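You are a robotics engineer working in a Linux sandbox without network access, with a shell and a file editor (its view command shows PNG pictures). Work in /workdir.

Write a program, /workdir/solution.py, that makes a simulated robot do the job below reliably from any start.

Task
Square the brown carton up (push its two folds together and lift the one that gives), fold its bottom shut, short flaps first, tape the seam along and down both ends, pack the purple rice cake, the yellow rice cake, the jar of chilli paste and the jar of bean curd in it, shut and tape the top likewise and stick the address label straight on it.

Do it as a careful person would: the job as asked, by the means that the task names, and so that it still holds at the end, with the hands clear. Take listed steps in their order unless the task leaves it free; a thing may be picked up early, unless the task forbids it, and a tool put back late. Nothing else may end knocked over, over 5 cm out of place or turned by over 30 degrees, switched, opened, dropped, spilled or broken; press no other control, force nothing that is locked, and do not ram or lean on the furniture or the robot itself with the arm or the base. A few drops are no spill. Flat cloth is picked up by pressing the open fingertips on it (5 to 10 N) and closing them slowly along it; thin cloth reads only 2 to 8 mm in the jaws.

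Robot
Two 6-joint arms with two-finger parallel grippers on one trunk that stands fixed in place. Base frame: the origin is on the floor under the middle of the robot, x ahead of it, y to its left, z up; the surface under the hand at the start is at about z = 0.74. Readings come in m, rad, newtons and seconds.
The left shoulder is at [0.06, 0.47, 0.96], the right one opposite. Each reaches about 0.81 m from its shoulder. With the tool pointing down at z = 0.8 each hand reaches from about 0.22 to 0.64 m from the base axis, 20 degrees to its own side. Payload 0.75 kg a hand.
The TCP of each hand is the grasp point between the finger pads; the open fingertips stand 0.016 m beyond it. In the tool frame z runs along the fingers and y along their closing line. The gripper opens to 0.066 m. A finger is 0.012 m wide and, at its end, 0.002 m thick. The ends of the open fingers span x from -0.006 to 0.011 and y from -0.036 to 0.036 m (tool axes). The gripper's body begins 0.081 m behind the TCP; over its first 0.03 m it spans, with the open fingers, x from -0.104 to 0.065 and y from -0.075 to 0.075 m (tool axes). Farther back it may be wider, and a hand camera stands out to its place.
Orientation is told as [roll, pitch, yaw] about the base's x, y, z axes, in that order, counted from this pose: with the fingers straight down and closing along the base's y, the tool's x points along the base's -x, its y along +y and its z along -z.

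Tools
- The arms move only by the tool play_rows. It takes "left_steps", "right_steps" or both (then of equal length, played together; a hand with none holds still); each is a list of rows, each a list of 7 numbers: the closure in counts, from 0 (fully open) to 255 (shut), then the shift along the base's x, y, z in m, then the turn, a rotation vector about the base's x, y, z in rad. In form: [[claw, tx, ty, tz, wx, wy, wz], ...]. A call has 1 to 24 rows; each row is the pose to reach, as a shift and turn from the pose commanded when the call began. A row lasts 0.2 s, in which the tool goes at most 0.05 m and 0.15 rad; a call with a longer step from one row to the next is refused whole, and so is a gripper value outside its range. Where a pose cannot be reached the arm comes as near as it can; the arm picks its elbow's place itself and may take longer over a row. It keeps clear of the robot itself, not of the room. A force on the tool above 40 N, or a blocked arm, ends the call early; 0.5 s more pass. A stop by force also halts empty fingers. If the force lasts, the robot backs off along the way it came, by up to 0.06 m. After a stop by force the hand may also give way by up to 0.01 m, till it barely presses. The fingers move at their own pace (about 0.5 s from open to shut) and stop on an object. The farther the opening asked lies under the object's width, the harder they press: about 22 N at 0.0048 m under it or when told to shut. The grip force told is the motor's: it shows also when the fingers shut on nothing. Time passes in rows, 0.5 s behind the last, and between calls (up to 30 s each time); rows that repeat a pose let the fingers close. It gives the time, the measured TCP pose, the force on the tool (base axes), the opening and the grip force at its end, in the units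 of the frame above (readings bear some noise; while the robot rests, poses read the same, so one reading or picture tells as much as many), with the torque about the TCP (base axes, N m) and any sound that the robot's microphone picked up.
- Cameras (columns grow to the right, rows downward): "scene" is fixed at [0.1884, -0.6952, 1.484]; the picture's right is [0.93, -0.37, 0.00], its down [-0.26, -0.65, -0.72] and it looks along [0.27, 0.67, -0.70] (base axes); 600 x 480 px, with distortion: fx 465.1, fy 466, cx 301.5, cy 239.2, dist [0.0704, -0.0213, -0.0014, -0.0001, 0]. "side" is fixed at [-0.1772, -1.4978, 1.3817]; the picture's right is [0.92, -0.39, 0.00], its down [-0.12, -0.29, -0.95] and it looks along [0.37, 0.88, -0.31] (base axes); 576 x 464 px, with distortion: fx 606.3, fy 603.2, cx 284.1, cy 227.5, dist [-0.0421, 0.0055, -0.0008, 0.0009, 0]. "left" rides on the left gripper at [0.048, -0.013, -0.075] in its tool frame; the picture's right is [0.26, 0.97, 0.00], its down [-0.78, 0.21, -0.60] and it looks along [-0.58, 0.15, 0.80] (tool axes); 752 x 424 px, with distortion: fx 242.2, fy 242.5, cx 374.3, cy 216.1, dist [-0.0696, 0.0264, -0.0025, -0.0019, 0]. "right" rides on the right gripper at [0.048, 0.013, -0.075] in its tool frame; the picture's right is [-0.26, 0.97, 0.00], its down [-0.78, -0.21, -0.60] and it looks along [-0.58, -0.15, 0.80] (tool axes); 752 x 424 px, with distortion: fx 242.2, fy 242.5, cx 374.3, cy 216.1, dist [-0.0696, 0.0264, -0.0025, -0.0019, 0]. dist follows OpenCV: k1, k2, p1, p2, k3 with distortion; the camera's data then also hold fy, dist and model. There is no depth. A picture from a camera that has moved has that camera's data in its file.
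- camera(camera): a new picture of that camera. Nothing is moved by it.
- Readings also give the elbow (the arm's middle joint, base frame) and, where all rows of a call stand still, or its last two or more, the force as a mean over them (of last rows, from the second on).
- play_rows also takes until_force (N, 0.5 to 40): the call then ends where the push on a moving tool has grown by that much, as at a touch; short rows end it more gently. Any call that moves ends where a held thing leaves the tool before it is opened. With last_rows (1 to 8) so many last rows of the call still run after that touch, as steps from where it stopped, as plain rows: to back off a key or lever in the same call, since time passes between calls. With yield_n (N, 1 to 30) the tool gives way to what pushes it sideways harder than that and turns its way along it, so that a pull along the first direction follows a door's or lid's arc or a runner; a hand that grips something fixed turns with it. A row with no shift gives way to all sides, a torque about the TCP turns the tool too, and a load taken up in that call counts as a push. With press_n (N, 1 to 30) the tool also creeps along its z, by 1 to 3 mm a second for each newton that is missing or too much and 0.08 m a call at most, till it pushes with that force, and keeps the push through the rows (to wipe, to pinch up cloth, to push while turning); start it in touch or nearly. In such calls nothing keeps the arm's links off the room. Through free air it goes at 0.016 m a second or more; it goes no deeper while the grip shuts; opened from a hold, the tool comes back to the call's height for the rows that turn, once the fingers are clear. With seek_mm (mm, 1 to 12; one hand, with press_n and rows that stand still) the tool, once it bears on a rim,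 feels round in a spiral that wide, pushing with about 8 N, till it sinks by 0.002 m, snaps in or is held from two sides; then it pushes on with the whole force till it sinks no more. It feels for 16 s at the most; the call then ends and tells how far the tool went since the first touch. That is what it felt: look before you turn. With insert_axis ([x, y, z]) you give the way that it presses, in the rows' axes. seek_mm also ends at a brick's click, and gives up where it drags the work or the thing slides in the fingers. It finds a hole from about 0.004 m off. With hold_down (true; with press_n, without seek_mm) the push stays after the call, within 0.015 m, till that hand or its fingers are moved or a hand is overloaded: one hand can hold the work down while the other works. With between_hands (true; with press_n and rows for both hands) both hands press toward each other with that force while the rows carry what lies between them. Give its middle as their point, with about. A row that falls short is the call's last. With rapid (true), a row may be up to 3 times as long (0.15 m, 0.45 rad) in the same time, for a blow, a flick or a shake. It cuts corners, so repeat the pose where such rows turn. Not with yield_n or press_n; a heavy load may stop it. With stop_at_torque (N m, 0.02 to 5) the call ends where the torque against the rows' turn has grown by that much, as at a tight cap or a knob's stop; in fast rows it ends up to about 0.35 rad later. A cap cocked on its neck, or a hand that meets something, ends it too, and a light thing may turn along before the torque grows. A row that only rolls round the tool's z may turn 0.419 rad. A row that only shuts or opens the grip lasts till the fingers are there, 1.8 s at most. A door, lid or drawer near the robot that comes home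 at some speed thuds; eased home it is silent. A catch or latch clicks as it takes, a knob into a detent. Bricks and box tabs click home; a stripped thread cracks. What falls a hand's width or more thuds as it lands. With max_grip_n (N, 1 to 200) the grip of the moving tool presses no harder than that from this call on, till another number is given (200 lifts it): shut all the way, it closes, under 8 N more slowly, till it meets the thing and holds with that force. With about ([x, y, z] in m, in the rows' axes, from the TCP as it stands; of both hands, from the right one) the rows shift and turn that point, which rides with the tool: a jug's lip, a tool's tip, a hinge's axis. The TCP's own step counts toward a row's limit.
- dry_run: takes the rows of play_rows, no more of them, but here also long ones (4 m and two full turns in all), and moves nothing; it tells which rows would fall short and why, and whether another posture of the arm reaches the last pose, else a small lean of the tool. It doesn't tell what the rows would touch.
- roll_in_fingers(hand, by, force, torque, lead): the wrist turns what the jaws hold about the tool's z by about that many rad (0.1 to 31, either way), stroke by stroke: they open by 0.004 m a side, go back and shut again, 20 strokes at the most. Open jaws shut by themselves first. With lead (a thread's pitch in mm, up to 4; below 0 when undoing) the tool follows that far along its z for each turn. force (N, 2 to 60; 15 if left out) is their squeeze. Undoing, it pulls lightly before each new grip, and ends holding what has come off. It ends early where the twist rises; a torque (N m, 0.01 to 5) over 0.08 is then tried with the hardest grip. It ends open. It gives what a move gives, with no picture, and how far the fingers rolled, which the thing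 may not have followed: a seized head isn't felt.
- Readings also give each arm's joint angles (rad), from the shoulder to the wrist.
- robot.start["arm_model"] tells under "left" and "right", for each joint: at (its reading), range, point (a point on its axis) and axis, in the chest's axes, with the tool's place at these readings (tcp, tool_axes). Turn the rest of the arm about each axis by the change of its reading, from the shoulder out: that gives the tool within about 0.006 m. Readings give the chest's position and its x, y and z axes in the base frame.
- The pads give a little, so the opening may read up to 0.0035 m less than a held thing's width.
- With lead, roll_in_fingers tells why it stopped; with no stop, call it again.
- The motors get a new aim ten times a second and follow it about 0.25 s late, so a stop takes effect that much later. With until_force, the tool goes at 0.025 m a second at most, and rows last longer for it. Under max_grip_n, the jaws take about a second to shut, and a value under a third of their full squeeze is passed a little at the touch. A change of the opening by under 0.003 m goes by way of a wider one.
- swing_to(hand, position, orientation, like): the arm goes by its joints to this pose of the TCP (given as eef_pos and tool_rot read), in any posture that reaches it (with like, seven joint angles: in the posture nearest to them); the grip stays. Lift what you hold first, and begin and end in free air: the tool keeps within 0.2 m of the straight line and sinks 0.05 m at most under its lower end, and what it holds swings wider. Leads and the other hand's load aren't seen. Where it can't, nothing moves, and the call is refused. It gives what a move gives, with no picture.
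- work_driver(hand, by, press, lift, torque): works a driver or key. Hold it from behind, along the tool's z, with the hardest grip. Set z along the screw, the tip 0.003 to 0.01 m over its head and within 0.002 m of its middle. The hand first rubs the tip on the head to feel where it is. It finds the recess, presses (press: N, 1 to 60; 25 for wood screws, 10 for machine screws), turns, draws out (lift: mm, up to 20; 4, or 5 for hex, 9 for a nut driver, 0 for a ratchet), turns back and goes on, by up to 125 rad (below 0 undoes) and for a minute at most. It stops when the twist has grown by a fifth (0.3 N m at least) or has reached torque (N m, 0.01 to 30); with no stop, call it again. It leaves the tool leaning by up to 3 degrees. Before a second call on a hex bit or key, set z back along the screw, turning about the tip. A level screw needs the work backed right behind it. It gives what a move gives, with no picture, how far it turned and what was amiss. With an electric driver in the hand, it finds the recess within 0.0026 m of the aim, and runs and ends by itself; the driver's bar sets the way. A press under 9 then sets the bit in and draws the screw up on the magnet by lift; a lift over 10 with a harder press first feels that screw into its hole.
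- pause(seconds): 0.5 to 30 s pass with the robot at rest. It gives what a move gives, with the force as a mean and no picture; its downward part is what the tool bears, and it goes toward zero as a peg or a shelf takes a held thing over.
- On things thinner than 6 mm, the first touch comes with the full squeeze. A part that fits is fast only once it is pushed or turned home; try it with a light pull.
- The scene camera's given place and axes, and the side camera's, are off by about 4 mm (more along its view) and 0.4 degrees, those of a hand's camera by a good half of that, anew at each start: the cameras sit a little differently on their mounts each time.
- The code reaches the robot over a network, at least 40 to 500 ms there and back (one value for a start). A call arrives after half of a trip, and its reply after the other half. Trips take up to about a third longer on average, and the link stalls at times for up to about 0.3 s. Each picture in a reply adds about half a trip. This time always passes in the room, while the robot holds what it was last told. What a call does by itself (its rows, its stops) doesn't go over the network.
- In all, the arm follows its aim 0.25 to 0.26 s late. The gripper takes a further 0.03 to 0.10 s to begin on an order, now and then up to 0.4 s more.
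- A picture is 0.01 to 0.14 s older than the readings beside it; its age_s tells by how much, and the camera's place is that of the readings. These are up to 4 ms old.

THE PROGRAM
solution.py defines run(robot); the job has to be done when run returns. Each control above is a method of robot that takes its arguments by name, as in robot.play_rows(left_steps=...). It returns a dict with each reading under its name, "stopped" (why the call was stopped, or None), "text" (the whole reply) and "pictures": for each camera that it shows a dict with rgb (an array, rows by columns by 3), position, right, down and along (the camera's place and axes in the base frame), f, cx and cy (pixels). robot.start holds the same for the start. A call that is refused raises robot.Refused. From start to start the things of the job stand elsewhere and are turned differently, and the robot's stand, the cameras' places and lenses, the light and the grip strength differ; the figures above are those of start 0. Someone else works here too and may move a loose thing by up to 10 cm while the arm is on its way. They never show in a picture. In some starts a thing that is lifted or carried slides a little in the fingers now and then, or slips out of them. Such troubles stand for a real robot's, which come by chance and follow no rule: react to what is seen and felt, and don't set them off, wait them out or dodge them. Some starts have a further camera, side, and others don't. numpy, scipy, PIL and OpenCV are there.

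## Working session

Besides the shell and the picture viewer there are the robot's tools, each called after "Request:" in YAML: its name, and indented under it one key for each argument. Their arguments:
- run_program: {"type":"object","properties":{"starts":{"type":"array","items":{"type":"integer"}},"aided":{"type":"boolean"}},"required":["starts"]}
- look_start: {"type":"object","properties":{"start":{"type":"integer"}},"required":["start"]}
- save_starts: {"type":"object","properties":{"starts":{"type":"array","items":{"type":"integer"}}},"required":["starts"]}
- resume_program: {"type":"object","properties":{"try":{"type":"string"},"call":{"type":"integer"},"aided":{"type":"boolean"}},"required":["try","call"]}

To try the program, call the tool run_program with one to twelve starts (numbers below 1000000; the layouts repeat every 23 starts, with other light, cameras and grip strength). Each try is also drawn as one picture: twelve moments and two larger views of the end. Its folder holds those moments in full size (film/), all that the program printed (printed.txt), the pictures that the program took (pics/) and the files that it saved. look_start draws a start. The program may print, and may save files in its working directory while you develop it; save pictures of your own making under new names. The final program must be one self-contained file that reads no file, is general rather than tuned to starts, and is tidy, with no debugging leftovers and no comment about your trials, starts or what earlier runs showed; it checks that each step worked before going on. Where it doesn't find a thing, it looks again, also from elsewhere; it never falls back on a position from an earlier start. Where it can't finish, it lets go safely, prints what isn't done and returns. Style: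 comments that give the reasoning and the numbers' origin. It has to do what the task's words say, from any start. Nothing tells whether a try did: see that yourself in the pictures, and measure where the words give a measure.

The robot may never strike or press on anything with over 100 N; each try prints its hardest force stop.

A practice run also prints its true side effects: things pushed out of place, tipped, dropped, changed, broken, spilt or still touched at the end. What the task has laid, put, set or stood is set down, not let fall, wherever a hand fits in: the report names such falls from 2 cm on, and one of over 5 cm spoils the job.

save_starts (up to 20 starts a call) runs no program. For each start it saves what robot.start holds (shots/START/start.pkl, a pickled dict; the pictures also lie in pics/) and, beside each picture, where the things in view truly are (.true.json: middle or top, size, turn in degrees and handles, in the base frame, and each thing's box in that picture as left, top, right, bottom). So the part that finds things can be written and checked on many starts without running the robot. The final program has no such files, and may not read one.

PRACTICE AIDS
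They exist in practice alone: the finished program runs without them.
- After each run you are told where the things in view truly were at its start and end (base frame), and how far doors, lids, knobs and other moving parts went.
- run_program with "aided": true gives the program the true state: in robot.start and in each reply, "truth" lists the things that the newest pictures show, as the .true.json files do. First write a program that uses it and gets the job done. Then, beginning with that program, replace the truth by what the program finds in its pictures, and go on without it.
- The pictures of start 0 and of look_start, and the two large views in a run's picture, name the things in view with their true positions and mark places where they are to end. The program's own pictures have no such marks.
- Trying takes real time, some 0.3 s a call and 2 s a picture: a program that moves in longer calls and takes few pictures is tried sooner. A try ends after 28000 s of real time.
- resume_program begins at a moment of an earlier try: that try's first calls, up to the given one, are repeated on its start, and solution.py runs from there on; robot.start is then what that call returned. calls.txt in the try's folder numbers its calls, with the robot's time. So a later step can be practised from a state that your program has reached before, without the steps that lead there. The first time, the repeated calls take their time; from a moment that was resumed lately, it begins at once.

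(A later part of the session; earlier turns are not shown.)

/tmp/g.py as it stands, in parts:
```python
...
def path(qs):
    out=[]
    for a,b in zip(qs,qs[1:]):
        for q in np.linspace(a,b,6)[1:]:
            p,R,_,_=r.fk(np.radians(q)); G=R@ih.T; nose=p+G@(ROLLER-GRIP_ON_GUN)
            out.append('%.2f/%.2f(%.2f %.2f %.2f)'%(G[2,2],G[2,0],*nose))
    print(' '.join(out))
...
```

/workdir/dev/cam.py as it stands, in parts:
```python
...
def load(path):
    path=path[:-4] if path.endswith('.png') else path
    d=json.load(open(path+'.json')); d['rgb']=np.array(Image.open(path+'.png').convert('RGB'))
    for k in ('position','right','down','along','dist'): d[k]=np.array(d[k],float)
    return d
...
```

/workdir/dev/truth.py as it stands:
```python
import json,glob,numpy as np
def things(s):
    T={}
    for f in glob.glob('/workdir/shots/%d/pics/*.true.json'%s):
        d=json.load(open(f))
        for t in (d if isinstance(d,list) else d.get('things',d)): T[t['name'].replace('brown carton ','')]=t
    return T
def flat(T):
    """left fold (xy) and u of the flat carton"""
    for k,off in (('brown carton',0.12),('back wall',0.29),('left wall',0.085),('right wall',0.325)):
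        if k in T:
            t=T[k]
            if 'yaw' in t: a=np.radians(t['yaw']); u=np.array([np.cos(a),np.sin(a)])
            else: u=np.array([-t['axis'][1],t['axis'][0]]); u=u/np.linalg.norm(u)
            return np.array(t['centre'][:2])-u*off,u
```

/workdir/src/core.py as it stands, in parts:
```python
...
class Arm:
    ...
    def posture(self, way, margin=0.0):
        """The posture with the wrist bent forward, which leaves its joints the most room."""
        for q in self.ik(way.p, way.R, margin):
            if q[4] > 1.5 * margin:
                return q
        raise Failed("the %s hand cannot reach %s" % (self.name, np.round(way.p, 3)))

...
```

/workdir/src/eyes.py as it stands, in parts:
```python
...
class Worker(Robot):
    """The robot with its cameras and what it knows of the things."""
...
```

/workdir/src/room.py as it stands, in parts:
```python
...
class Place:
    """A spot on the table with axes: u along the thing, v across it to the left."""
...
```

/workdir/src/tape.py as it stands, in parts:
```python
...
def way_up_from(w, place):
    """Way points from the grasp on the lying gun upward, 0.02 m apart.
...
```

```bash
cd /workdir; cat src/pack.py src/tape.py src/label.py; cat dev/harness.py dev/stages.py dev/tr.sh dev/show.py
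```

```text
from fold import *

# ---------------------------------------------------------------- packing


def spread_long_flaps(w):
    """Bend the long flaps outward, so that the hand's rail passes between them."""
    carton = w.carton

    def inside(angle, force=0.0, up=0.0):
        c, s = cos_sin(angle)
        return {arm: Way(carton.at(-0.05, arm.side * (WIDTH / 2 - 0.002), up - BOARD) + (Z * c + out * s) * 0.068,
                         frame(lean(unit(carton.place.u * 0.5 - out), 9), turn(Z, twist) @ -out), (-0.004, 0, 0.016), (out * c - Z * s) * force, 0.0)
                for arm, twist in zip(w.arms, (0, -30)) for out in [carton.place.v * arm.side]}

    start = -10 - max(*carton.long, 0)
    w.travel(inside(start, 0, 0.045))
    w.go(inside(start), within=0.003)
    w.move([inside(angle, 2) for angle in (0, 20, 40, 60)], step=0.01, hold=10)
    w.go([inside(30, 0, 0.02), inside(30, 0, 0.05)])
    w.expect(long=(-25, -25))
    w.see_carton()


def put_in(w, thing, side):
    """Cakes lie side by side at the near end, jars stand at the far end; `side` is -1 or 1."""
    left, place = w.left, w.carton.place
    u, pitch = place.u, packing_pitch(thing)
    # The hand turns or rolls a little, which keeps its rail in the middle of the opening.
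    if is_jar(thing):
        R, at, slant = turn(Z, side * 20) @ frame(lean(u, pitch), -u), place.at(0.068, side * 0.031, 0.049), 0.025
    else:
        R, at, slant = turn(u, side * 13) @ frame(lean(u, pitch), -u), place.at(-0.03, side * 0.029, 0.033), 0
    over = Way(place.at(-0.02, 0, 0.245), frame(lean(u, 26), -u))
    entry, low = Way(at - u * slant + Z * 0.12, R), Way(at - u * slant * 0.4 + Z * 0.04, R)
    w.travel({left: over}, pace=0.7)
    w.go({left: entry}, within=0.003)
    w.move({left: [low, Way(at, R)]}, step=0.01)
    if left.behind()[2] < -0.02:
        w.go({left: [entry, over]}, step=0.02)
        raise Failed("the %s does not go down into the carton" % thing.name)
    left.empty()
    w.grip(left, 0.062)
    w.note(thing, None)
    w.move({left: [low, entry, over]}, step=0.02)


def pack(w):
    if max(w.carton.long) > -15:
        spread_long_flaps(w)
    w.rest(w.right)
    for thing, side in zip(w.goods, (-1, 1, -1, 1)):
        if thing.place:
            pitch = packing_pitch(thing)
            if best_grasp(w, w.room, thing, thing.place, (pitch,))[1] < 0.004:
                move_aside(w, thing)
            pick(w, thing, (pitch,))
            put_in(w, thing, side)
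from pack import *

# ---------------------------------------------------------------- taping

# The fingers take the gun's handle here, leaning toward the roller; once lifted it droops between the
# pads until the handle's end rests against the hand.
GRIP_ON_GUN, PICK_LEANS, HELD_LEAN = vec(-0.047, HANDLE[1], 0), (34, 42), 52


def way_up_from(w, place):
    """Way points from the grasp on the lying gun upward, 0.02 m apart.

    The hand leans further as it rises, which keeps its wrist bent and the drooping gun level.
    The forearm cannot quite make half a turn, so the hand may have to stand a little askew."""
    first = np.interp(place.centre[0], [0.43, 0.52], PICK_LEANS)
    for askew in (0, 3, -3, 6, -6, 9, -9, 12, -12, 15, -15):
        ways = [Way(place.at(GRIP_ON_GUN[0] + 4 * up ** 2, GRIP_ON_GUN[1], GUN_HEIGHT + up),
                    turn(Z, askew) @ place.axes @ frame(lean(X, first + 200 * up), X)) for up in np.arange(6) * 0.02]
        try:
            if np.abs(np.diff([w.right.posture(way, 0.13) for way in ways], axis=0)).max() < 0.5:
                return ways
        except Failed:
            continue
    raise Failed("the gun lies out of reach")


def hanging(w):
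    """The gun with its nose down in front of the shoulder: on the way through here it never lies on its back."""
    return {w.right: Way(*w.right.fk(np.radians([5, 15, 65, 35, 75, -35]))[:2])}


def take_gun(w):
    gun, right = w.gun, w.right
    for _ in range(4):
        planned = gun.place
        w.travel({right: w.gaze(right, planned.at(-0.02, 0, 0.04), planned.v, 3, 0.2)})
        if not w.find(gun, w.look(right), 0.15, right):
            w.find_again(gun, right)
        if not gun.place.near(planned, 0.04, 20):
            continue
        ways = way_up_from(w, gun.place)
        w.travel({right: ways[4].moved(gap=0.06)})
        w.go({right: ways[3:1:-1]}, within=0.002)
        if w.move({right: ways[1::-1]}, step=0.015):
            w.grip(right, 0.0, max_grip_n=200)
            if 0.017 < right.width < 0.027:
                in_hand = frame(lean(X, HELD_LEAN), X)
                points = np.vstack([part[::5] for part in GUN[1:]])
                right.carry(4.5, (vec(0.035, -0.01, 0) - GRIP_ON_GUN) @ in_hand, (points - GRIP_ON_GUN) @ in_hand)
                w.room.drop(gun.name)
                w.go({right: ways[1:]}, step=0.015)
                w.travel(hanging(w), pace=0.7)
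                return
            w.grip(right, 0.06)
        w.go({right: ways[2:]})
    raise Failed("the gun could not be gripped")


def put_gun_back(w):
    """Its drooping nose meets the table first, which turns it level again."""
    right, ways = w.right, way_up_from(w, w.gun.place)
    w.travel(hanging(w), pace=0.7)
    w.travel({right: ways[-1]}, pace=0.7)
    w.move({right: ways[::-1]}, step=0.01)
    right.empty()
    w.grip(right, 0.06)
    w.note(w.gun, w.gun.place)
    w.go({right: ways[1:5]})


class Stroke:
    """The gun's way along the seam toward the robot, told as that of its roller.

    x counts from the carton's middle along the stroke, z from its top; `lean` is how far the handle
    leads. Where the roller truly sits in the hand is corrected on the way."""

    def __init__(self, carton):
        self.carton, self.along = carton, -carton.place.u
        self.in_hand = frame(lean(X, HELD_LEAN), X)
        self.roller = (ROLLER - GRIP_ON_GUN) @ self.in_hand

    def way(self, x, z, lean, push=0.0, down=0.0):
        c, s = cos_sin(lean)
        nose, blade = -self.along * s - Z * c, Z * s - self.along * c
        axes = np.column_stack([nose, blade, np.cross(nose, blade)])
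        return Way(self.carton.at(-x, 0, z), axes @ self.in_hand, self.roller, self.along * push - Z * down)

    def correct(self, arm, offset):
        """The roller truly lies by this much from where the readings put it."""
        self.roller = self.roller + offset @ arm.R


def roller_from_seam(w, stroke):
    """Where the left camera sees the roller, beyond the seam's far end, against where it should be."""
    return np.zeros(3)


def draw_tape(w):
    """One strip up the far wall, along the seam and down the near wall, while the left hand holds the carton."""
    carton, (left, right) = w.carton, w.arms
    stroke = Stroke(carton)
    way, along, v = stroke.way, stroke.along, carton.place.v
    wall, top = LENGTH / 2 + BOARD / 2 + ROLLER_RADIUS, ROLLER_RADIUS + 0.002

    def on_both_flaps(height, down=0.0, brace=0.0):
        return Way(carton.at(-0.08, 0, height + 0.003), frame(lean(-along, 42), -Z), TOE, -Z * down - along * brace, FULL_OPENING)

    def beside_seam(height, down=0.0, brace=0.0):
        return Way(carton.at(0.02, 0.055, height + 0.003), frame(lean(unit(-v - along * 0.6), 36), Z), (0.008, 0, 0.016),
                   -Z * down + along * brace, FULL_OPENING)

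    w.travel({left: on_both_flaps(0.08)})
    w.go({left: on_both_flaps(0.06)}, within=0.003)
    w.move({left: [on_both_flaps(0.03, 5), on_both_flaps(0.002, 10)]}, step=0.01)
    w.expect(long=(90, 90))
    w.travel({right: way(-wall - 0.025, 0.03, 8)}, pace=0.7)
    for _ in range(3):
        w.go({right: way(-wall - 0.025, 0.03, 8)}, within=0.003)
        offset = roller_from_seam(w, stroke)
        stroke.correct(right, offset)
        if np.linalg.norm(offset) < 0.008:
            break
    w.go({right: [way(-wall - 0.022, -0.01, 0), way(-wall - 0.018, -0.052, -15)]}, within=0.003)
    if w.touch({right: along}, 0.045, lag=0.005):
        raise Failed("the roller did not find the far wall")
    stroke.correct(right, along * ((carton.at(wall) - right.point(stroke.roller)) @ along))
    # The tape sticks where the roller bears with some 4 N; the joints' friction takes a part of each push.
    w.move({right: way(-wall, -0.052, -15, 9), left: on_both_flaps(0.002, 10, 4)}, step=0.005, hold=1)
    w.move({right: way(-wall, -0.004, -10, 8)}, step=0.008)
    w.move({right: [way(-wall, top, 0, 3), way(-0.121, 0.02, 10, 2, 2), way(-0.113, top, 15, 2, 11), way(-0.07, top, 22, 2, 11)],
            left: [on_both_flaps(0.002, 10)] * 4}, step=0.008)
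    w.go({left: [on_both_flaps(0.03), on_both_flaps(0.05).moved(v * 0.15)]})
    w.move({right: way(0.06, top, 45, 1, 11)}, step=0.01)
    w.travel({left: beside_seam(0.05).moved(v * 0.05)})
    w.go({left: beside_seam(0.02)})
    w.move({left: beside_seam(0, 10)}, step=0.01)
    w.move({right: way(0.1, top, 52, 1, 10)}, step=0.01)
    w.move({right: [way(0.125, top, 52, 0, 5), way(wall + 0.006, 0.003, 52, 0, 1), way(wall + 0.012, -0.02, 52)]}, step=0.006)
    if w.touch({right: -along}, 0.04, lag=0.005):
        raise Failed("the roller did not find the near wall")
    wall = (right.goal.at - carton.at()) @ along
    w.move({right: [way(wall, z, 52, -10) for z in (-0.02, -0.008, -0.052)], left: [beside_seam(0, 10, 4)] * 3}, step=0.006)
    # Tipping the gun toward its blade cuts the tape.
    w.move({right: way(wall, -0.052, 31, -7)}, step=0.01)
    w.move({right: [way(wall + 0.015, -0.05, 30), way(wall + 0.025, 0.05, 30)], left: [beside_seam(0, 10)] * 2}, step=0.01)
    w.go({right: way(0.1, 0.1, 25).moved(-v * 0.15), left: beside_seam(0.08)})


def tape_shut(w):
    w.see_carton()
    take_gun(w)
    draw_tape(w)
    put_gun_back(w)
    carton = w.carton
    u, v = carton.place.u, carton.place.v
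    w.travel({w.left: w.gaze(w.left, carton.at(-LENGTH / 2), u - v * 0.6, 25, 0.17),
              w.right: w.gaze(w.right, carton.at(LENGTH / 2), v - u * 0.75, 30, 0.16)})
    w.see_carton(w.look(*w.arms))
from tape import *

# ---------------------------------------------------------------- the label


def pinching(at, along, gap=None):
    """The left fingers one above the other, pointing along the label and 30 degrees down."""
    return Way(at, frame(lean(along, 60), -np.cross(Z, along)), gap=gap)


def take_label(w):
    """Pinch the end that overhangs the feeder and peel the label up."""
    left, feeder = w.left, w.feeder
    for _ in range(4):
        planned = feeder.place
        w.travel({left: w.gaze(left, planned.at(z=FEEDER[2]), planned.u, 15, 0.13)})
        if not w.find(feeder, [w.view("left", left)], 0.05, left):
            w.find_again(feeder, left)
        elif feeder.place.near(planned, 0.035, 20):
            break
    u = feeder.place.u
    pinch = pinching(feeder.place.at(0.004 - LABEL[0] / 2, 0, FEEDER[2] + 0.009), u, 0.03)
    w.travel({left: pinch.moved(Z * 0.02 - u * 0.045, gap=0.03)})
    w.go({left: pinch.moved(-u * 0.03)}, within=0.002)
    w.go({left: pinch}, within=0.002)
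    w.grip(left, 0.0)
    w.move({left: [pinch.moved(Z * up - u * back) for up, back in ((0.02, 0.005), (0.05, 0.02), (0.16, 0.04))]}, step=0.009)


def stick_label(w):
    """Lay the hanging label beside the tape, far end first, and press it on."""
    carton, (left, right) = w.carton, w.arms
    take_label(w)
    u, v, aside = carton.place.u, carton.place.v, 0.041

    def holding(x, z, gap=None):
        return pinching(carton.at(x, aside, z + 0.001), u, gap)

    def pressing(x, z, force=0.0, y=0.0):
        return Way(carton.at(x, aside + y, z + 0.001), frame(lean(v, 15), -v), HEEL, -Z * force, 0.03)

    def press(x):
        w.go({right: [pressing(x, 0.03), pressing(x, 0.01)]})
        w.move({right: pressing(x, 0, 8)}, step=0.005, hold=2)

    w.travel({left: holding(-0.023, 0.11), right: pressing(0.04, 0.09, y=-0.04)}, pace=0.6)
    w.go({left: holding(-0.023, 0.09)}, within=0.002)
    w.look(left, right)
    w.go({left: [holding(x, z) for x, z in ((-0.023, 0.072), (-0.032, 0.058), (-0.042, 0.04), (-0.048, 0.018))]}, step=0.006)
    press(0.035)
    w.grip(left, 0.015)
    w.move({left: holding(-0.085, 0.025)}, step=0.006)
    w.go({left: holding(-0.12, 0.09)})
    for x in (0, -0.03):
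        w.go({right: right.goal.moved(Z * 0.02, push=Z * 0)})
        press(x)
    w.go({right: [pressing(-0.03, 0.03), pressing(-0.03, 0.09, y=-0.03)]})
    w.see_carton()
    w.rest(left, right)
"""development harness: logs against the truth, marks for resuming"""
import sys, os, pickle, traceback, time
sys.path[:0]=['/workdir/src','/workdir/dev']
from eyes import *
import eyes, motion
np.set_printoptions(precision=3, suppress=True, linewidth=200)
class Tap:
    """wraps the robot: keeps the time and the truth"""
    def __init__(s,robot):
        s._r=robot; s.start=robot.start; s.t=robot.start.get('time',0); s.truth={}; s.fresh={}; s.take(robot.start); s.Refused=getattr(robot,'Refused',Exception); s.calls=0
    def take(s,r):
        for t in r.get('truth') or []: k=t['name'].replace('brown carton ',''); s.truth[k]=t; s.fresh[k]=s.t
    def __getattr__(s,name):
        def call(**k):
            r=getattr(s._r,name)(**k); s.t=r.get('time',s.t); s.take(r); s.calls+=1
            if r.get('stopped'): log('!',caller(),r['stopped'][:200])
            for l in r['text'].split('\n'):
                if 'as far as' in l: trace('!',caller(),l[:120])
            return r
        return call
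TAP=None
def mm(e): return ','.join('%d'%round(x*1e3) for x in e)
def trace(*a):
    with open('trace.txt','a') as f: print('%4.0f'%TAP.t,*a,file=f)
def log(*a): print('%4.0f'%TAP.t,*a); trace(*a)
def caller():
    f=[f for f in traceback.extract_stack() if '/src/' in f.filename and 'motion' not in f.filename and f.name[0]!='<'][-1]; return '%s:%d'%(f.name,f.lineno)
def now(k): return TAP.truth.get(k) if TAP.fresh.get(k,-9)>=TAP.t-0.01 else None
def true_place(name):
    if name=='flat carton':
        t=now('brown carton')
        if not t: return None
        return np.r_[(vec(*t['centre'])+turn(Z,t['yaw'])@X*0.085)[:2],t['yaw']]
    t=now({'tape gun':'red tape gun','label feeder':'address label'}.get(name,name))
    return t and np.r_[t['centre'][:2],t['yaw']+(0 if 'gun' in name else 90)]
def angles(): return ' '.join('%s=%.0f'%(''.join(w[0] for w in k.split()),v['now']) for k,v in sorted(TAP.truth.items()) if 'now' in v and now(k))
def state(w,tag='',to=log,arms=None): to(tag,' | '.join('%s p%s e%s F%s w%.0f'%(a.name[0],','.join('%.1f'%x for x in a.point(a.goal.point)*1e3),mm(-a.behind()),mm(a.force/1e3),a.width*1e3) for a in arms or w.arms))
def save_picture(name,ims,c=3):
    import vis; vis.sheet(ims,c,1,name)
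def install():
    find=Worker.find
    def logged_find(w,thing,views,within=None,trusted=None):
        f=find(w,thing,views,within,trusted); t=true_place(thing.name)
        if not f: log('find',thing.name,'NOT FOUND',t)
        else:
            p=thing.place.values
            (log if t is not None and np.linalg.norm(p[:2]-t[:2])>(0.012 if within else 0.035) else trace)('find',thing.name,p.round(2),'' if t is None else 'err %s,%.0f'%(mm(p[:2]-t[:2]),0 if 'jar' in thing.name else wrap(p[2]-t[2],180)),'' if f is True else '%d/%.2f'%(f.support,f.agreement))
        return f
    Worker.find=logged_find
    fc=Worker.fit_carton
    def logged_fit(w,views,shape,guess,spread,trusted=None):
        try: f=fc(w,views,shape,guess,spread,trusted)
        except Failed: log('carton fit FAILED',guess,now('brown carton'),angles()); raise
        t=now('brown carton'); e=''
        if t:
            P=Place(*f.values[:3]); l=P.local(vec(*t['centre'])); e='true u%d v%d yaw%.0f tilt%d'%(l[0]*1e3,(l[1]-np.sign(l[1])*0.085*(t['tilt']>45))*1e3,wrap(t['yaw']-P.yaw,180),t['tilt'])
        (log if f.agreement<0.75 else trace)('carton',f.values[:2],f.values[2:].round(),'%d/%.2f'%(f.support,f.agreement),e,angles()); return f
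    Worker.fit_carton=logged_fit
    move=Robot.move
    def logged_move(w,paths,**k):
        try: return move(w,paths,**k)
        finally: state(w,'#%d %s'%(TAP.calls,caller()),trace,list(listed(paths)))
    Robot.move=logged_move
    init=Failed.__init__
    def logged_init(e,*a):
        init(e,*a)
        if 'cannot reach' not in a[0]: log('(%s) %s'%(caller(),a[0]))
    Failed.__init__=logged_init
    route=Room.route
    def logged_route(room,arm,way,*a,**k):
        r=route(room,arm,way,*a,**k)
        if room.miss>0.012: log('route of',arm.name,'short by %.0f mm'%(room.miss*1e3),'in',[f.name for f in traceback.extract_stack()[-6:-2] if f.name not in('<dictcomp>','travel')][-2:])
        return r
    Room.route=logged_route
VERBOSE=[True]
def run_stages(robot,stages,make,resume=None,until=None):
    """stages: [(name,function)]; resume=(run folder, stage name done)"""
    global TAP
    install(); marks={}
    if resume:
        marks=pickle.load(open('/workdir/%s/marks.pkl'%resume[0],'rb')); t,blob=marks[resume[1]]; w=loads(blob)
        TAP=w.robot=Tap(robot); TAP.t,TAP.calls=t; names=[n for n,_ in stages]; stages=stages[names.index(resume[1])+1:]
    else:
        TAP=Tap(robot); w=make(TAP)
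    for name,stage in stages:
        try: stage(w)
        except Exception as e:
            log('FAILED in',name,repr(e),*['%s:%d'%(os.path.basename(f.filename)[:-3],f.lineno) for f in traceback.extract_tb(e.__traceback__)][1:]); state(w)
            w.look(*w.arms); log(angles()); return w
        trace('done',name); print('%s@%d'%(name,TAP.calls),end=' '); marks[name]=((TAP.t,TAP.calls),dumps(w)); pickle.dump(marks,open('marks.pkl','wb'))
        if name==until: break
    return w
def dumps(w):
    d=dict(w.__dict__); d.pop('robot'); d['things']={k:t.place for k,t in w.things.items()}
    for k in ('flat','gun','feeder','goods','leaflet'): d.pop(k)
    return pickle.dumps(d)
def loads(blob):
    d=pickle.loads(blob); w=Worker.__new__(Worker); places=d.pop('things'); w.__dict__.update(d)
    w.things={t.name:t for t in things_of_the_job()}
    for k,p in places.items(): w.things[k].place=p
    w.flat,w.gun,*_,w.leaflet,w.feeder=w.things.values(); w.goods=[t for n,t in w.things.items() if 'cake' in n or 'jar' in n]
    return w
from harness import *
from label import *
STAGES=[('survey',Worker.survey),('clear',clear_the_place),('square',square_up),('stand',stand_on_its_top),('bottom',fold_bottom),('tape1',tape_shut),
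        ('over',turn_over),('pack',pack),('top',fold_top),('tape2',tape_shut),('label',stick_label)]
#!/bin/bash
# tr.sh RUN_START pattern
grep -E "$2" /workdir/runs/${1/_/_start}/trace.txt | cut -c1-${3:-200}
#!/usr/bin/env python3
"""show.py RUN_START pattern [n0 n1] [-c classes]: montage of a run's pictures"""
import sys,glob,os; sys.path[:0]=['/workdir/dev']
from vis import *
import argparse
ap=argparse.ArgumentParser(); ap.add_argument('run'); ap.add_argument('n',nargs='*'); ap.add_argument('-c',type=int,default=3); ap.add_argument('-s',type=float,default=0.65); ap.add_argument('-k',action='store_true'); a=ap.parse_args()
d=glob.glob('/workdir/runs/%s'%a.run.replace('_','_start'))[0]; fs=sorted(glob.glob(d+'/pics/*.png'),key=lambda f:int(os.path.basename(f).split('_')[0]))
if not a.n: print(' '.join(os.path.basename(f)[:-4].replace('_left','l').replace('_right','r').replace('_scene','s') for f in fs)); sys.exit()
sel=[]
for n in a.n:
    if ':' in n: sel+=fs[slice(*[int(x) if x else None for x in n.replace('m','-').split(':')])]
    else: sel+=[f for f in fs if int(os.path.basename(f).split('_')[0])==int(n)]
ims=[]
for f in sel:
    name=f.split('_')[-1]; first=[g for g in fs if g.endswith(name)][0]; v=run_view(f,colour_cast(cam.load(first)['rgb']))
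    for k in (False,True)[:1+a.k]:
        im=np.ascontiguousarray(draw(v,classes=k)); cv2.putText(im,os.path.basename(f)[:-4],(4,18),0,0.6,(255,0,255),2); ims.append(im)
sheet(ims,a.c,a.s)
```

```bash
cd /workdir; cat dev/dbg.py | sed -n 30,63p; cat dev/vis.py; cat dev/dry.py | head -80; dev/tr.sh 069_16 'take_gun|draw_tape|find tape' 170 | head -50
```

```text
        if DRY: return
        self.truth={}
        for cam in cams:
            r=self.robot.camera(camera=cam); self.take(r)
        return r['pictures'][cam]
    def state(self,tag=''):
        print(tag,'t=%.0f'%self.t,' | '.join('%s e%s F%s w%.0f'%(a.name[0],np.round((a.point(a.goal.point)-a.goal.at)*1e3).astype(int),np.round(a.force).astype(int),a.width*1e3) for a in self.arms))
    def angles(self,tag=''):
        t=self.truth
        print(tag,' '.join('%s=%.0f'%(''.join(w[0] for w in k.split()),v['now']) for k,v in sorted(t.items()) if 'now' in v),[(t[k]['centre'],t[k]['yaw'],t[k]['tilt']) for k in ('brown carton','red tape gun') if k in t])
    def mark(self,name,**extra):
        """save the program's state so that a resumed run can go on from the last call"""
        print('MARK',name,'t=%.1f'%self.t)
        extra['truth']=dict(self.truth)
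        if DRY: return
        self.states[name]=(self.t,[dict(a.__dict__) for a in self.arms],extra); pickle.dump(self.states,open('states.pkl','wb'))
    def restore(self):
        run,name=open('/workdir/dev/resume.txt').read().split()[:2]
        self.states=pickle.load(open('/workdir/%s/states.pkl'%run,'rb')); t,arms,self.extra=self.states[name]
        for a,d in zip(self.arms,arms): a.__dict__.update(d)
        self.truth=dict(self.extra.get('truth',self.truth))
def true_gun(b,grip0,top=None,d=None):
    """the gun's true pose and the grip that it implies, from the truth"""
    if DRY: return grip0
    g=b.truth['red tape gun']; c=vec(*g['centre']); h=vec(*g['handles'][0])-c; a=b.right
    def pose(x): return rot(x[:3])@a.R@grip0[1].T@rot(Y*x[3])
    def f(x):
        G=pose(x)
        return np.r_[(G@vec(-0.093,-0.0175,0)-h)/0.0006,(np.degrees(np.arccos(G[2,2]))-g['tilt'])/0.4,wrap(heading(G[:,0])-g['yaw'])*np.hypot(*G[:2,0])/0.4,x[:3]/0.04,x[3]/0.5]
    r=least_squares(f,np.zeros(4)); G=pose(r.x); p,R=G.T@(a.p-c),G.T@a.R
    rl=c+G@vec(0.1415,-0.0505,0)
    if top is not None: rl=np.array([d,np.cross(Z,d),Z])@(rl-top)
    print('gun: phi %.0f'%np.degrees(np.arctan2(R[0,2],-R[2,2])),'roller',rl,'psi %.0f'%(np.degrees(np.arctan2(-G[:,0]@d,-G[2,0])) if top is not None else 0),'tilt',g['tilt'],end=' ')
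    return p,R
import sys,json,glob,pickle; sys.path[:0]=['/workdir/dev','/workdir/src']
from sight import *; from truth import things,flat
import cam
from PIL import Image
np.set_printoptions(precision=3,suppress=True,linewidth=200)
PAL=np.array([[0,0,0],[255,255,255],[0,140,0],[150,100,50],[255,240,170],[255,120,0],[255,255,0],[255,0,0],[160,0,200],[0,255,200]],np.uint8)
def start_views(s):
    st=pickle.load(open('/workdir/shots/%d/start.pkl'%s,'rb')); V={}
    for k,p in st['pictures'].items(): V[k]=View(p,colour_cast(p['rgb']),Arm(k,st) if k in('left','right') else None)
    return V
def run_view(path,cast=None):
    p=cam.load(path); name=path.split('_')[-1].split('.')[0]; arm=None
    if name in('left','right'):
        st=pickle.load(open('/workdir/shots/0/start.pkl','rb')); arm=ARMS.setdefault(name,Arm(name,st)); c=st['pictures'][name]
        A0=np.array([c['right'],c['down'],c['along']]); a0=Arm(name,st); A=np.array([p['right'],p['down'],p['along']])
        arm.R=A.T@A0@a0.R; arm.p=p['position']+A.T@A0@(a0.p-c['position'])
    return View(p,colour_cast(p['rgb']) if cast is None else cast,arm)
ARMS={}
def draw(view,parts=None,outline=None,classes=False,error=None):
    im=PAL[view.colour] if classes else (255*(view.rgb/255)**0.75).astype(np.uint8)
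    if parts is not None:
        m=(view if error is None else view.corrected(error)).silhouette(parts); im[m&~grow(m,-1)]=(0,255,255)
    if outline is not None:
        for (x,y),s in zip(*outline[1:]): im[y,x]=(255,0,255) if s else (0,0,255)
    return im
def sheet(ims,c=3,s=1,o='/workdir/pics/t.png'):
    ims=[cv2.resize(i,None,fx=s,fy=s,interpolation=cv2.INTER_AREA if s<1 else cv2.INTER_NEAREST) for i in ims]
    h=max(i.shape[0] for i in ims); w=max(i.shape[1] for i in ims); r=-(-len(ims)//c); W=np.zeros((h*r,w*c,3),np.uint8)
    for k,i in enumerate(ims): W[k//c*h:k//c*h+i.shape[0],k%c*w:k%c*w+i.shape[1]]=i
    Image.fromarray(W).save(o); print(W.shape)
#!/usr/bin/env python3
"""kinematic dry run of all stages on the layouts: reach and clearance from everything but the carton"""
import sys,os,pickle,traceback,collections; sys.path[:0]=['/workdir/dev','/workdir/src']
from stages import *
import harness, square, tape, vis, t_survey
from truth import things
def layout(s):
    f='/workdir/dev/layout_%d.pkl'%s
    if os.path.exists(f): return pickle.load(open(f,'rb'))
    V=vis.start_views(s); T=things(s); views=[V[k] for k in ('scene','left','right')]; P={}; others=[]
    for th in things_of_the_job():
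        t=t_survey.true_place(T,th.name)
        if t is None:
            p=th.search(views,flat_shape(Place(*P['flat carton']))+others if th.name=='leaflet' else [])
            t=None if p is None else th.fit(views,p).values if th.colours else p.values
        P[th.name]=t
        if t is not None: others+=th.shape(Place(*t))
    green=blobs(grow(np.any([v.sample(v.shows(GREEN),GRID,False) for v in views],axis=0),-2),1000)
    P['table']=ConvexHull(GRID[np.any(green,axis=0)][:,:2]).equations
    pickle.dump(P,open(f,'wb')); return P
class Fake:
    def __init__(s,n): s.start=pickle.load(open('/workdir/shots/%d/start.pkl'%n,'rb')); s.t=0
    def play_rows(s,**k): s.t+=0.8+0.2*len(k.get('left_steps') or k.get('right_steps')); return dict(stopped=None,text='')
    def pause(s,seconds): s.t+=seconds
JOLT=float(os.environ.get('JOLT',0)); RNG=np.random.default_rng()
class Dry(Worker):
    def read(w,r): pass
    def move(w,paths,**k):
        paths=listed(paths); fr=[f.name for f in traceback.extract_stack() if f.filename.startswith('/workdir/src') and 'motion' not in f.filename and f.name[0]!='<']
        for a,ways in paths.items():
            for way in ways:
                q=a.nearest(way.p,way.R,a.q_goal)
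                if q is None: continue
                for name in w.room.faces:
                    if name in('carton','flat carton') or (fr[-1],name) in (('take_gun','tape gun'),('put_gun_back','tape gun')) or fr[-1] in('pick','set_aside') and name in w.busy: continue
                    r=copy.copy(w.room); r.faces={name:w.room.faces[name]}
                    p,R,places,_=a.fk(q); fin=FINGER_BALLS+vec(0,(way.gap if way.gap is not None else a.gap)/2,0,0); balls=np.vstack([HAND_BALLS,fin,fin*vec(1,-1,1,1),a.carried])
                    d=(r.distance(p+balls[:,:3]@R.T)-balls[:,3]).min(); key=(fr[-1],a.name[0],name.split()[-1] if 'rice' not in name else name[:6]); w.worst[key]=min(w.worst.get(key,1),d)
        ok=Robot.move(w,paths,**k)
        for a in paths:
            a.p,a.R,a.q=a.goal.p,a.goal.R,a.q_goal; a.width=max(a.gap,0.05 if a is w.left else 0.022)
        return ok
    def touch(w,directions,reach,**k):
        w.move({a:a.goal.moved(d*0.008) for a,d in directions.items()}); return []
    def view(w,*a): return None
    def look(w,*a): return []
    def find(w,thing,*a): w.busy=[thing.name]; return True
    def fit_carton(w,views,shape,guess,spread,trusted=None):
        guess=vec(*guess); guess[:3]+=JOLT*RNG.choice([-1,1],3)*vec(0.009,0.009,4.5)*(not np.allclose(guess[:3],getattr(w,'last',0))); w.last=guess[:3].copy()
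        f=Fit(shape,guess,spread,[]); w.room.put('carton',f.parts); return f
route=Room.route
def logged(room,arm,way,*a,**k):
    r=route(room,arm,way,*a,**k)
    if room.miss>0.012: NOTES.append('route %s %s %d'%([f.name for f in traceback.extract_stack() if f.filename.startswith('/workdir/src') and 'motion' not in f.filename and f.name[0]!='<'][-1],arm.name[0],room.miss*1e3))
    return r
Room.route=logged
ptl=square.part_the_layers
def part(w,rise):
    try: ptl(w,rise)
    except Failed as e:
        if 'did not part' not in str(e): raise RuntimeError(e)
    f=w.flat.place; w.move({w.left:w.left.goal.moved(f.at(-0.205)-w.left.goal.at)}); return None,f.at(0.205,0,0.006)
square.part_the_layers=part
import goods
def counted(w,thing,f=goods.move_aside): f(w,thing)
goods.move_aside=counted; import pack as packmod; sys.modules['pack'].move_aside=counted
if __name__=='__main__':
  for s in [int(a) for a in sys.argv[1:]] or range(23):
    P=layout(s); w=Dry(Fake(s)); w.worst={}; w.busy=[]; w.table=P['table']; NOTES=[]
    for k,t in w.things.items():
        if P[k] is not None: w.note(t,Place(*P[k]))
    for name,f in STAGES[1:]:
        try: f(w)
        except Exception as e:
            NOTES.append('FAILED %s %r %s'%(name,e,['%s:%d'%(os.path.basename(f.filename)[:-3],f.lineno) for f in traceback.extract_tb(e.__traceback__)][1:4])); break
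    print(s,'t=%.0f'%w.robot.t,'flat %.2f'%w.plan.flat.centre[1],'pack %.3f'%w.plan.packing.centre[1],*NOTES,'|',*['%s/%s/%s %d'%(*k,d*1e3) for k,d in w.worst.items() if d<-0.005],flush=True)
   5 find tape gun [ 0.43 -0.42 11.77] err 5,10,2 455/0.92
 247 #148 take_gun:36 r p408.5,-424.3,778.8 e-1,-4,-1 F0,1,1 w66
 247 find tape gun [ 0.42 -0.42 10.56] err -5,4,1 171/0.87
 258 #152 take_gun:42 r p400.6,-441.7,844.5 e-1,1,-4 F1,0,1 w60
 260 #153 take_gun:43 r p383.9,-446.8,807.5 e1,-1,-1 F-2,0,0 w60
 260 #154 take_gun:43 r p381.9,-447.1,809.6 e-1,-1,1 F1,-1,-2 w60
 262 #155 take_gun:44 r p376.6,-447.2,769.4 e0,0,0 F-2,0,1 w60
 263 #156 take_gun:45 r p376.9,-446.9,768.7 e1,0,0 F-2,-1,2 w22
 266 #157 take_gun:51 r p414.4,-439.6,870.7 e-1,0,2 F0,-1,-6 w22
 276 #159 take_gun:52 r p560.0,-314.8,1135.3 e3,1,-4 F6,0,-2 w22
 278 #160 draw_tape:112 l p321.1,-16.8,1018.0 e-4,-1,-2 F1,-5,0 w66
 279 #161 draw_tape:113 l p322.1,-15.7,999.1 e-3,0,-1 F0,0,1 w66
 280 #162 draw_tape:113 l p324.8,-17.3,1000.1 e0,-2,0 F-1,3,-1 w66
 282 #163 draw_tape:114 l p324.6,-16.8,949.1 e0,-1,7 F-4,4,20 w65
 284 #164 draw_tape:116 r p522.0,-148.4,970.3 e1,4,3 F-4,-3,-8 w22
 285 #165 draw_tape:118 r p523.0,-147.7,971.0 e2,4,4 F-5,-3,-8 w22
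 286 #166 draw_tape:118 r p522.9,-151.7,965.2 e2,0,-2 F3,2,-2 w22
 287 #167 draw_tape:123 r p516.4,-148.4,885.7 e1,0,1 F-5,-1,-7 w22
 288 #168 draw_tape:124 r p512.9,-144.8,881.5 e0,2,-3 F6,3,-3 w22
 289 #169 draw_tape:124 r p511.1,-143.0,880.3 e1,2,-5 F7,2,-4 w22
 290 #170 draw_tape:124 r p508.5,-141.7,879.4 e1,1,-6 F6,2,-2 w22
 290 #171 draw_tape:124 r p506.2,-141.4,878.9 e1,0,-6 F6,2,-4 w22
 291 #172 draw_tape:124 r p506.0,-142.0,877.8 e3,-2,-7 F7,1,-3 w22
 292 #173 draw_tape:124 r p505.8,-142.8,878.8 e5,-5,-6 F8,1,-2 w22
 293 #174 draw_tape:124 r p506.2,-141.3,885.6 e0,1,1 F-4,-2,-6 w22
 294 #175 draw_tape:128 r p491.9,-126.0,888.7 e-9,12,4 F4,-3,-4 w22 | l p324.8,-16.9,949.0 e0,-1,7 F-6,5,21 w65
 296 #176 draw_tape:129 r p486.4,-123.7,930.7 e-14,14,-2 F5,-3,-6 w23
 303 #178 draw_tape:130 r p464.8,-135.3,924.8 e17,-34,-26 F11,-1,-2 w24 | l p324.6,-17.1,948.9 e0,-1,7 F-5,5,21 w65
 305 #179 draw_tape:132 l p412.6,107.9,985.8 e2,0,-4 F2,-3,1 w66
 310 #180 draw_tape:133 r p330.4,-32.8,922.1 e-11,-6,-29 F1,-6,-4 w22
 315 #181 draw_tape:134 l p465.4,13.2,993.9 e-2,0,4 F3,-2,1 w66
 316 #182 draw_tape:135 l p447.9,-21.6,965.8 e9,6,6 F1,2,5 w66
 317 #183 draw_tape:136 l p443.0,-24.1,940.0 e4,4,0 F1,2,14 w66
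 319 #184 draw_tape:137 r p292.1,-2.2,923.1 e-17,2,-28 F1,-6,-6 w22
 322 #185 draw_tape:138 r p271.3,19.2,916.0 e0,-3,-1 F-2,0,-2 w22
 323 #186 draw_tape:139 r p272.9,19.8,912.8 e-1,0,-4 F-3,6,-2 w22
 324 #187 draw_tape:139 r p275.4,17.6,911.4 e-1,-1,-6 F-2,7,-4 w22
 325 #188 draw_tape:139 r p277.3,16.1,910.6 e-1,-1,-6 F-2,6,-3 w22
 325 #189 draw_tape:139 r p280.0,14.2,911.1 e-1,-1,-6 F-2,7,-3 w22
 326 #190 draw_tape:139 r p282.4,12.7,910.7 e-1,-1,-6 F-2,7,-3 w22
 327 #191 draw_tape:139 r p286.1,9.6,910.4 e0,-2,-7 F-2,6,-3 w22
 328 #192 draw_tape:139 r p286.3,9.3,910.5 e-2,-1,-7 F-2,6,-4 w22
 328 #193 draw_tape:139 r p287.8,8.2,910.6 e-3,0,-6 F-2,6,-2 w22
 329 #194 draw_tape:139 r p290.4,6.6,910.8 e-3,0,-6 F-2,5,-4 w22
 330 #195 draw_tape:139 r p293.3,4.1,910.9 e-2,-1,-6 F-2,7,-3 w22
 331 #196 draw_tape:139 r p297.2,0.9,911.2 e-1,-2,-6 F-3,5,-3 w22
 332 #197 draw_tape:139 r p298.3,0.8,910.9 e-2,-1,-6 F-2,6,-3 w22
 332 #198 draw_tape:139 r p300.4,-1.1,910.4 e-3,-1,-7 F-2,5,-4 w22
 332 (draw_tape:140) the roller did not find the near wall
```

```bash
cd /workdir; dev/tr.sh 069_3 'take_gun|find tape' 200 | head -40; python3 dev/show.py 069_3; ls runs/069_start3 runs/069_start3/film; grep -n "tape gun" runs/069_start3/*.txt | grep -v trace | cut -c1-300 | head
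```

```text
   5 find tape gun [ 0.46 -0.44  8.2 ] err -11,-17,-2 478/0.90
 287 #165 take_gun:36 r p440.7,-445.0,778.1 e-3,0,-2 F0,0,2 w66
 287 find tape gun [ 0.47 -0.44  6.96] err -10,-6,-1 215/0.82
 298 #169 take_gun:42 r p442.5,-462.7,845.0 e-4,1,-4 F1,0,1 w60
 299 #170 take_gun:43 r p425.9,-464.5,807.2 e-1,1,-2 F-2,-2,1 w60
 300 #171 take_gun:43 r p427.1,-463.8,808.8 e0,2,0 F0,0,-2 w60
 302 ! take_gun:44 stopped in row 4 (right hand): the force on the tool passed its limit at 42 N (the readings are from after the stop); the commanded pose is now the measured one
 302 #172 take_gun:44 r p444.7,-464.9,800.6 e0,0,0 F0,0,2 w60
 304 #173 take_gun:55 r p465.2,-464.1,876.1 e5,-3,7 F0,-1,-1 w60
 304 #174 take_gun:55 r p466.1,-461.5,878.3 e6,0,9 F1,0,1 w60
 314 #176 take_gun:36 r p443.5,-444.1,778.4 e-2,2,-2 F1,1,-2 w66
 314 find tape gun [ 0.49 -0.44  6.64] err -10,-6,-1 210/0.82
 326 #180 take_gun:42 r p463.6,-460.7,844.1 e-3,3,-5 F0,0,2 w60
 328 #181 take_gun:43 r p446.2,-464.2,806.3 e-1,1,-3 F-1,0,1 w60
 328 #182 take_gun:43 r p446.7,-465.3,808.2 e0,0,-1 F0,0,-2 w60
 330 ! take_gun:44 stopped in row 4 (right hand): the force on the tool passed its limit at 41 N (the readings are from after the stop); the commanded pose is now the measured one
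 330 #183 take_gun:44 r p463.5,-466.9,800.1 e0,0,0 F1,-1,2 w60
 332 #184 take_gun:55 r p486.2,-466.5,875.8 e6,-5,7 F0,-1,-1 w60
 333 #185 take_gun:55 r p484.9,-462.7,875.5 e4,-1,6 F2,0,0 w60
 343 #187 take_gun:36 r p465.5,-442.5,779.1 e0,3,-1 F0,0,-2 w66
 343 find tape gun [ 0.51 -0.44  6.74] err -8,-6,-1 232/0.82
 355 #191 take_gun:42 r p481.3,-457.7,844.2 e-5,5,-5 F0,0,1 w60
 356 #192 take_gun:43 r p464.1,-460.8,806.9 e-3,4,-2 F-2,-1,1 w60
 357 #193 take_gun:43 r p467.6,-463.5,808.8 e0,1,0 F-1,0,-2 w60
 358 #194 take_gun:44 r p486.1,-466.1,799.1 e25,0,30 F-3,0,27 w60
 359 ! take_gun:45 stopped in row 1 (right hand): the force on the tool passed its limit at 40 N (the readings are from after the stop); the commanded pose is now the measured one
 359 #195 take_gun:45 r p480.9,-465.9,789.5 e0,0,0 F1,0,-1 w9
 360 #196 take_gun:54 r p481.6,-467.0,789.5 e1,-1,0 F-1,0,-3 w60
 362 #197 take_gun:55 r p510.6,-465.0,880.0 e10,-4,11 F0,0,-2 w60
 363 #198 take_gun:55 r p506.5,-461.1,877.0 e6,0,8 F1,-1,-1 w60
 372 #200 take_gun:36 r p483.8,-438.7,779.9 e-2,6,0 F0,0,-2 w65
 372 find tape gun [ 0.51 -0.42 -2.7 ] err -9,-6,-1 228/0.82
 382 #204 take_gun:42 r p480.4,-435.2,845.6 e-6,4,-3 F0,0,1 w60
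 383 #205 take_gun:43 r p463.8,-432.8,807.8 e-4,6,-1 F-1,1,0 w60
 384 #206 take_gun:43 r p467.8,-433.7,808.4 e0,5,-1 F-3,-1,0 w60
 385 #207 take_gun:43 r p466.2,-438.7,807.2 e-1,0,-2 F3,0,-1 w60
 386 #208 take_gun:43 r p468.6,-438.6,811.9 e1,0,3 F2,0,-2 w60
 387 #209 take_gun:44 r p484.9,-437.7,799.7 e24,0,31 F-3,-1,25 w60
 389 #210 take_gun:45 r p480.6,-437.4,789.9 e19,1,21 F0,0,21 w0
 390 #211 take_gun:54 r p480.7,-448.8,789.5 e20,-11,20 F-1,-3,19 w60
000s 000l 000r 000_side 002l 003r 006l 007r 008s 011l 024l 037l 057s 058l 059r 061s 062l 063r 118s 119l 120r 132s 133l 134r 148s 149l 150r 162s 163l 164r 176s 177l 178r 191s 192l 193r 195s 196r 207s 208r 219s 220r 233s 234r 245s 246l 247r
runs/069_start3:
calls.txt
film
film.png
marks.pkl
pics
printed.txt
solution.py
trace.txt

runs/069_start3/film:
00_0s.png
01_24s.png
02_55s.png
03_85s.png
04_99s.png
05_124s.png
06_176s.png
07_203s.png
08_249s.png
09_282s.png
10_343s.png
11_393s.png
```

```bash
cd /workdir; python3 dev/show.py 069_3 196 245 246 247 -c 2 -s 0.9; python3 - <<'E'
import sys; sys.path[:0]=['dev','src']
from truth import things
for s in (3,16,4,0,1):
    T=things(s); print(s,T['red tape gun'] if isinstance(T,dict) else [t for t in T if 'gun' in t['name']])
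E
```

```text
(864, 1354, 3)Traceback (most recent call last):
  File "<stdin>", line 4, in <module>
KeyError: 'red tape gun'
```

View /workdir/pics/t.png

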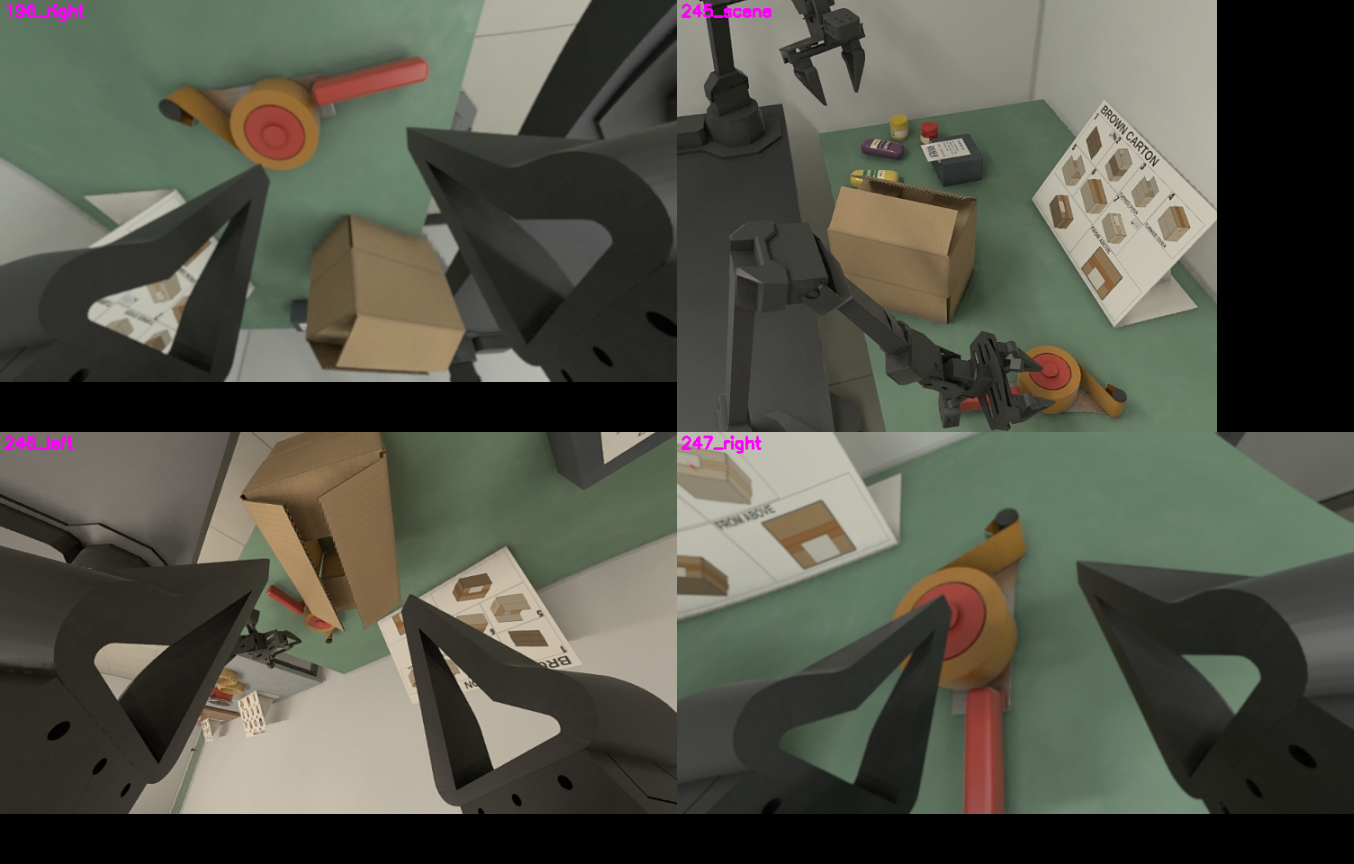

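```bash
cd /workdir; sed -n 1,3p runs/069_start3/calls.txt | cut -c1-300; grep -E "^ *(19[2-5]|20[89])\b" runs/069_start3/calls.txt | cut -c1-400; python3 - <<'E'
import sys; sys.path[:0]=['dev','src']
from stages import *
import pickle
st=pickle.load(open('shots/3/start.pkl','rb'))
class F: start=st
w=Worker(F)
for x,y,yaw in ((0.47,-0.44,7),(0.42,-0.42,10.5)):
  for way in way_up_from(w,Place(x,y,yaw)):
    q=w.right.posture(way); print(way.p,np.degrees(q).round(),np.degrees(np.arccos(-way.R[2,2])).round(), w.right.fk(q)[2][3])
from PIL import Image
im=Image.open('runs/069_start3/film/11_393s.png'); print(im.size)
im=Image.open('runs/069_start3/film.png'); print(im.size); W,H=im.size; im.crop((0,int(H*0.55),W,H)).save('pics/t.png')
E
```

```text
1 2.4 s play_rows
2 2.5 s camera
3 2.8 s camera
192 355.7 s play_rows
193 356.6 s play_rows
194 358.0 s play_rows
195 359.1 s play_rows
208 385.7 s play_rows
209 387.1 s play_rows
[ 0.425 -0.463  0.769] [ -2.  22. 143. 166.  23.   6.] 38.0 [ 0.305 -0.478  0.927]
[ 0.427 -0.463  0.789] [ -2.  18. 145. 166.  25.   6.] 42.0 [ 0.296 -0.479  0.939]
[ 0.432 -0.462  0.809] [ -2.  15. 146. 165.  28.   6.] 46.0 [ 0.29  -0.48   0.949]
[ 0.44  -0.461  0.829] [ -2.  13. 147. 165.  29.   7.] 50.0 [ 0.289 -0.48   0.959]
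[ 0.451 -0.46   0.849] [ -2.  11. 146. 165.  31.   7.] 54.0 [ 0.291 -0.48   0.968]
[ 0.465 -0.458  0.869] [ -2.   9. 145. 166.  32.   7.] 58.0 [ 0.298 -0.479  0.976]
[ 0.377 -0.446  0.769] [  1.  17. 151. 166.  23.   5.] 34.0 [ 0.267 -0.466  0.935]
[ 0.379 -0.445  0.789] [  1.  13. 153. 165.  25.   6.] 38.0 [ 0.258 -0.468  0.946]
[ 0.383 -0.445  0.809] [  0.  10. 154. 165.  26.   6.] 42.0 [ 0.252 -0.469  0.957]
[ 0.391 -0.443  0.829] [  0.   6. 155. 164.  28.   7.] 46.0 [ 0.25  -0.469  0.968]
[ 0.402 -0.441  0.849] [  0.   4. 154. 163.  28.   8.] 50.0 [ 0.252 -0.469  0.977]
[ 0.416 -0.438  0.869] [  1.   2. 153. 164.  29.   9.] 54.0 [ 0.257 -0.468  0.986]
(640, 400)
(1280, 1000)
```

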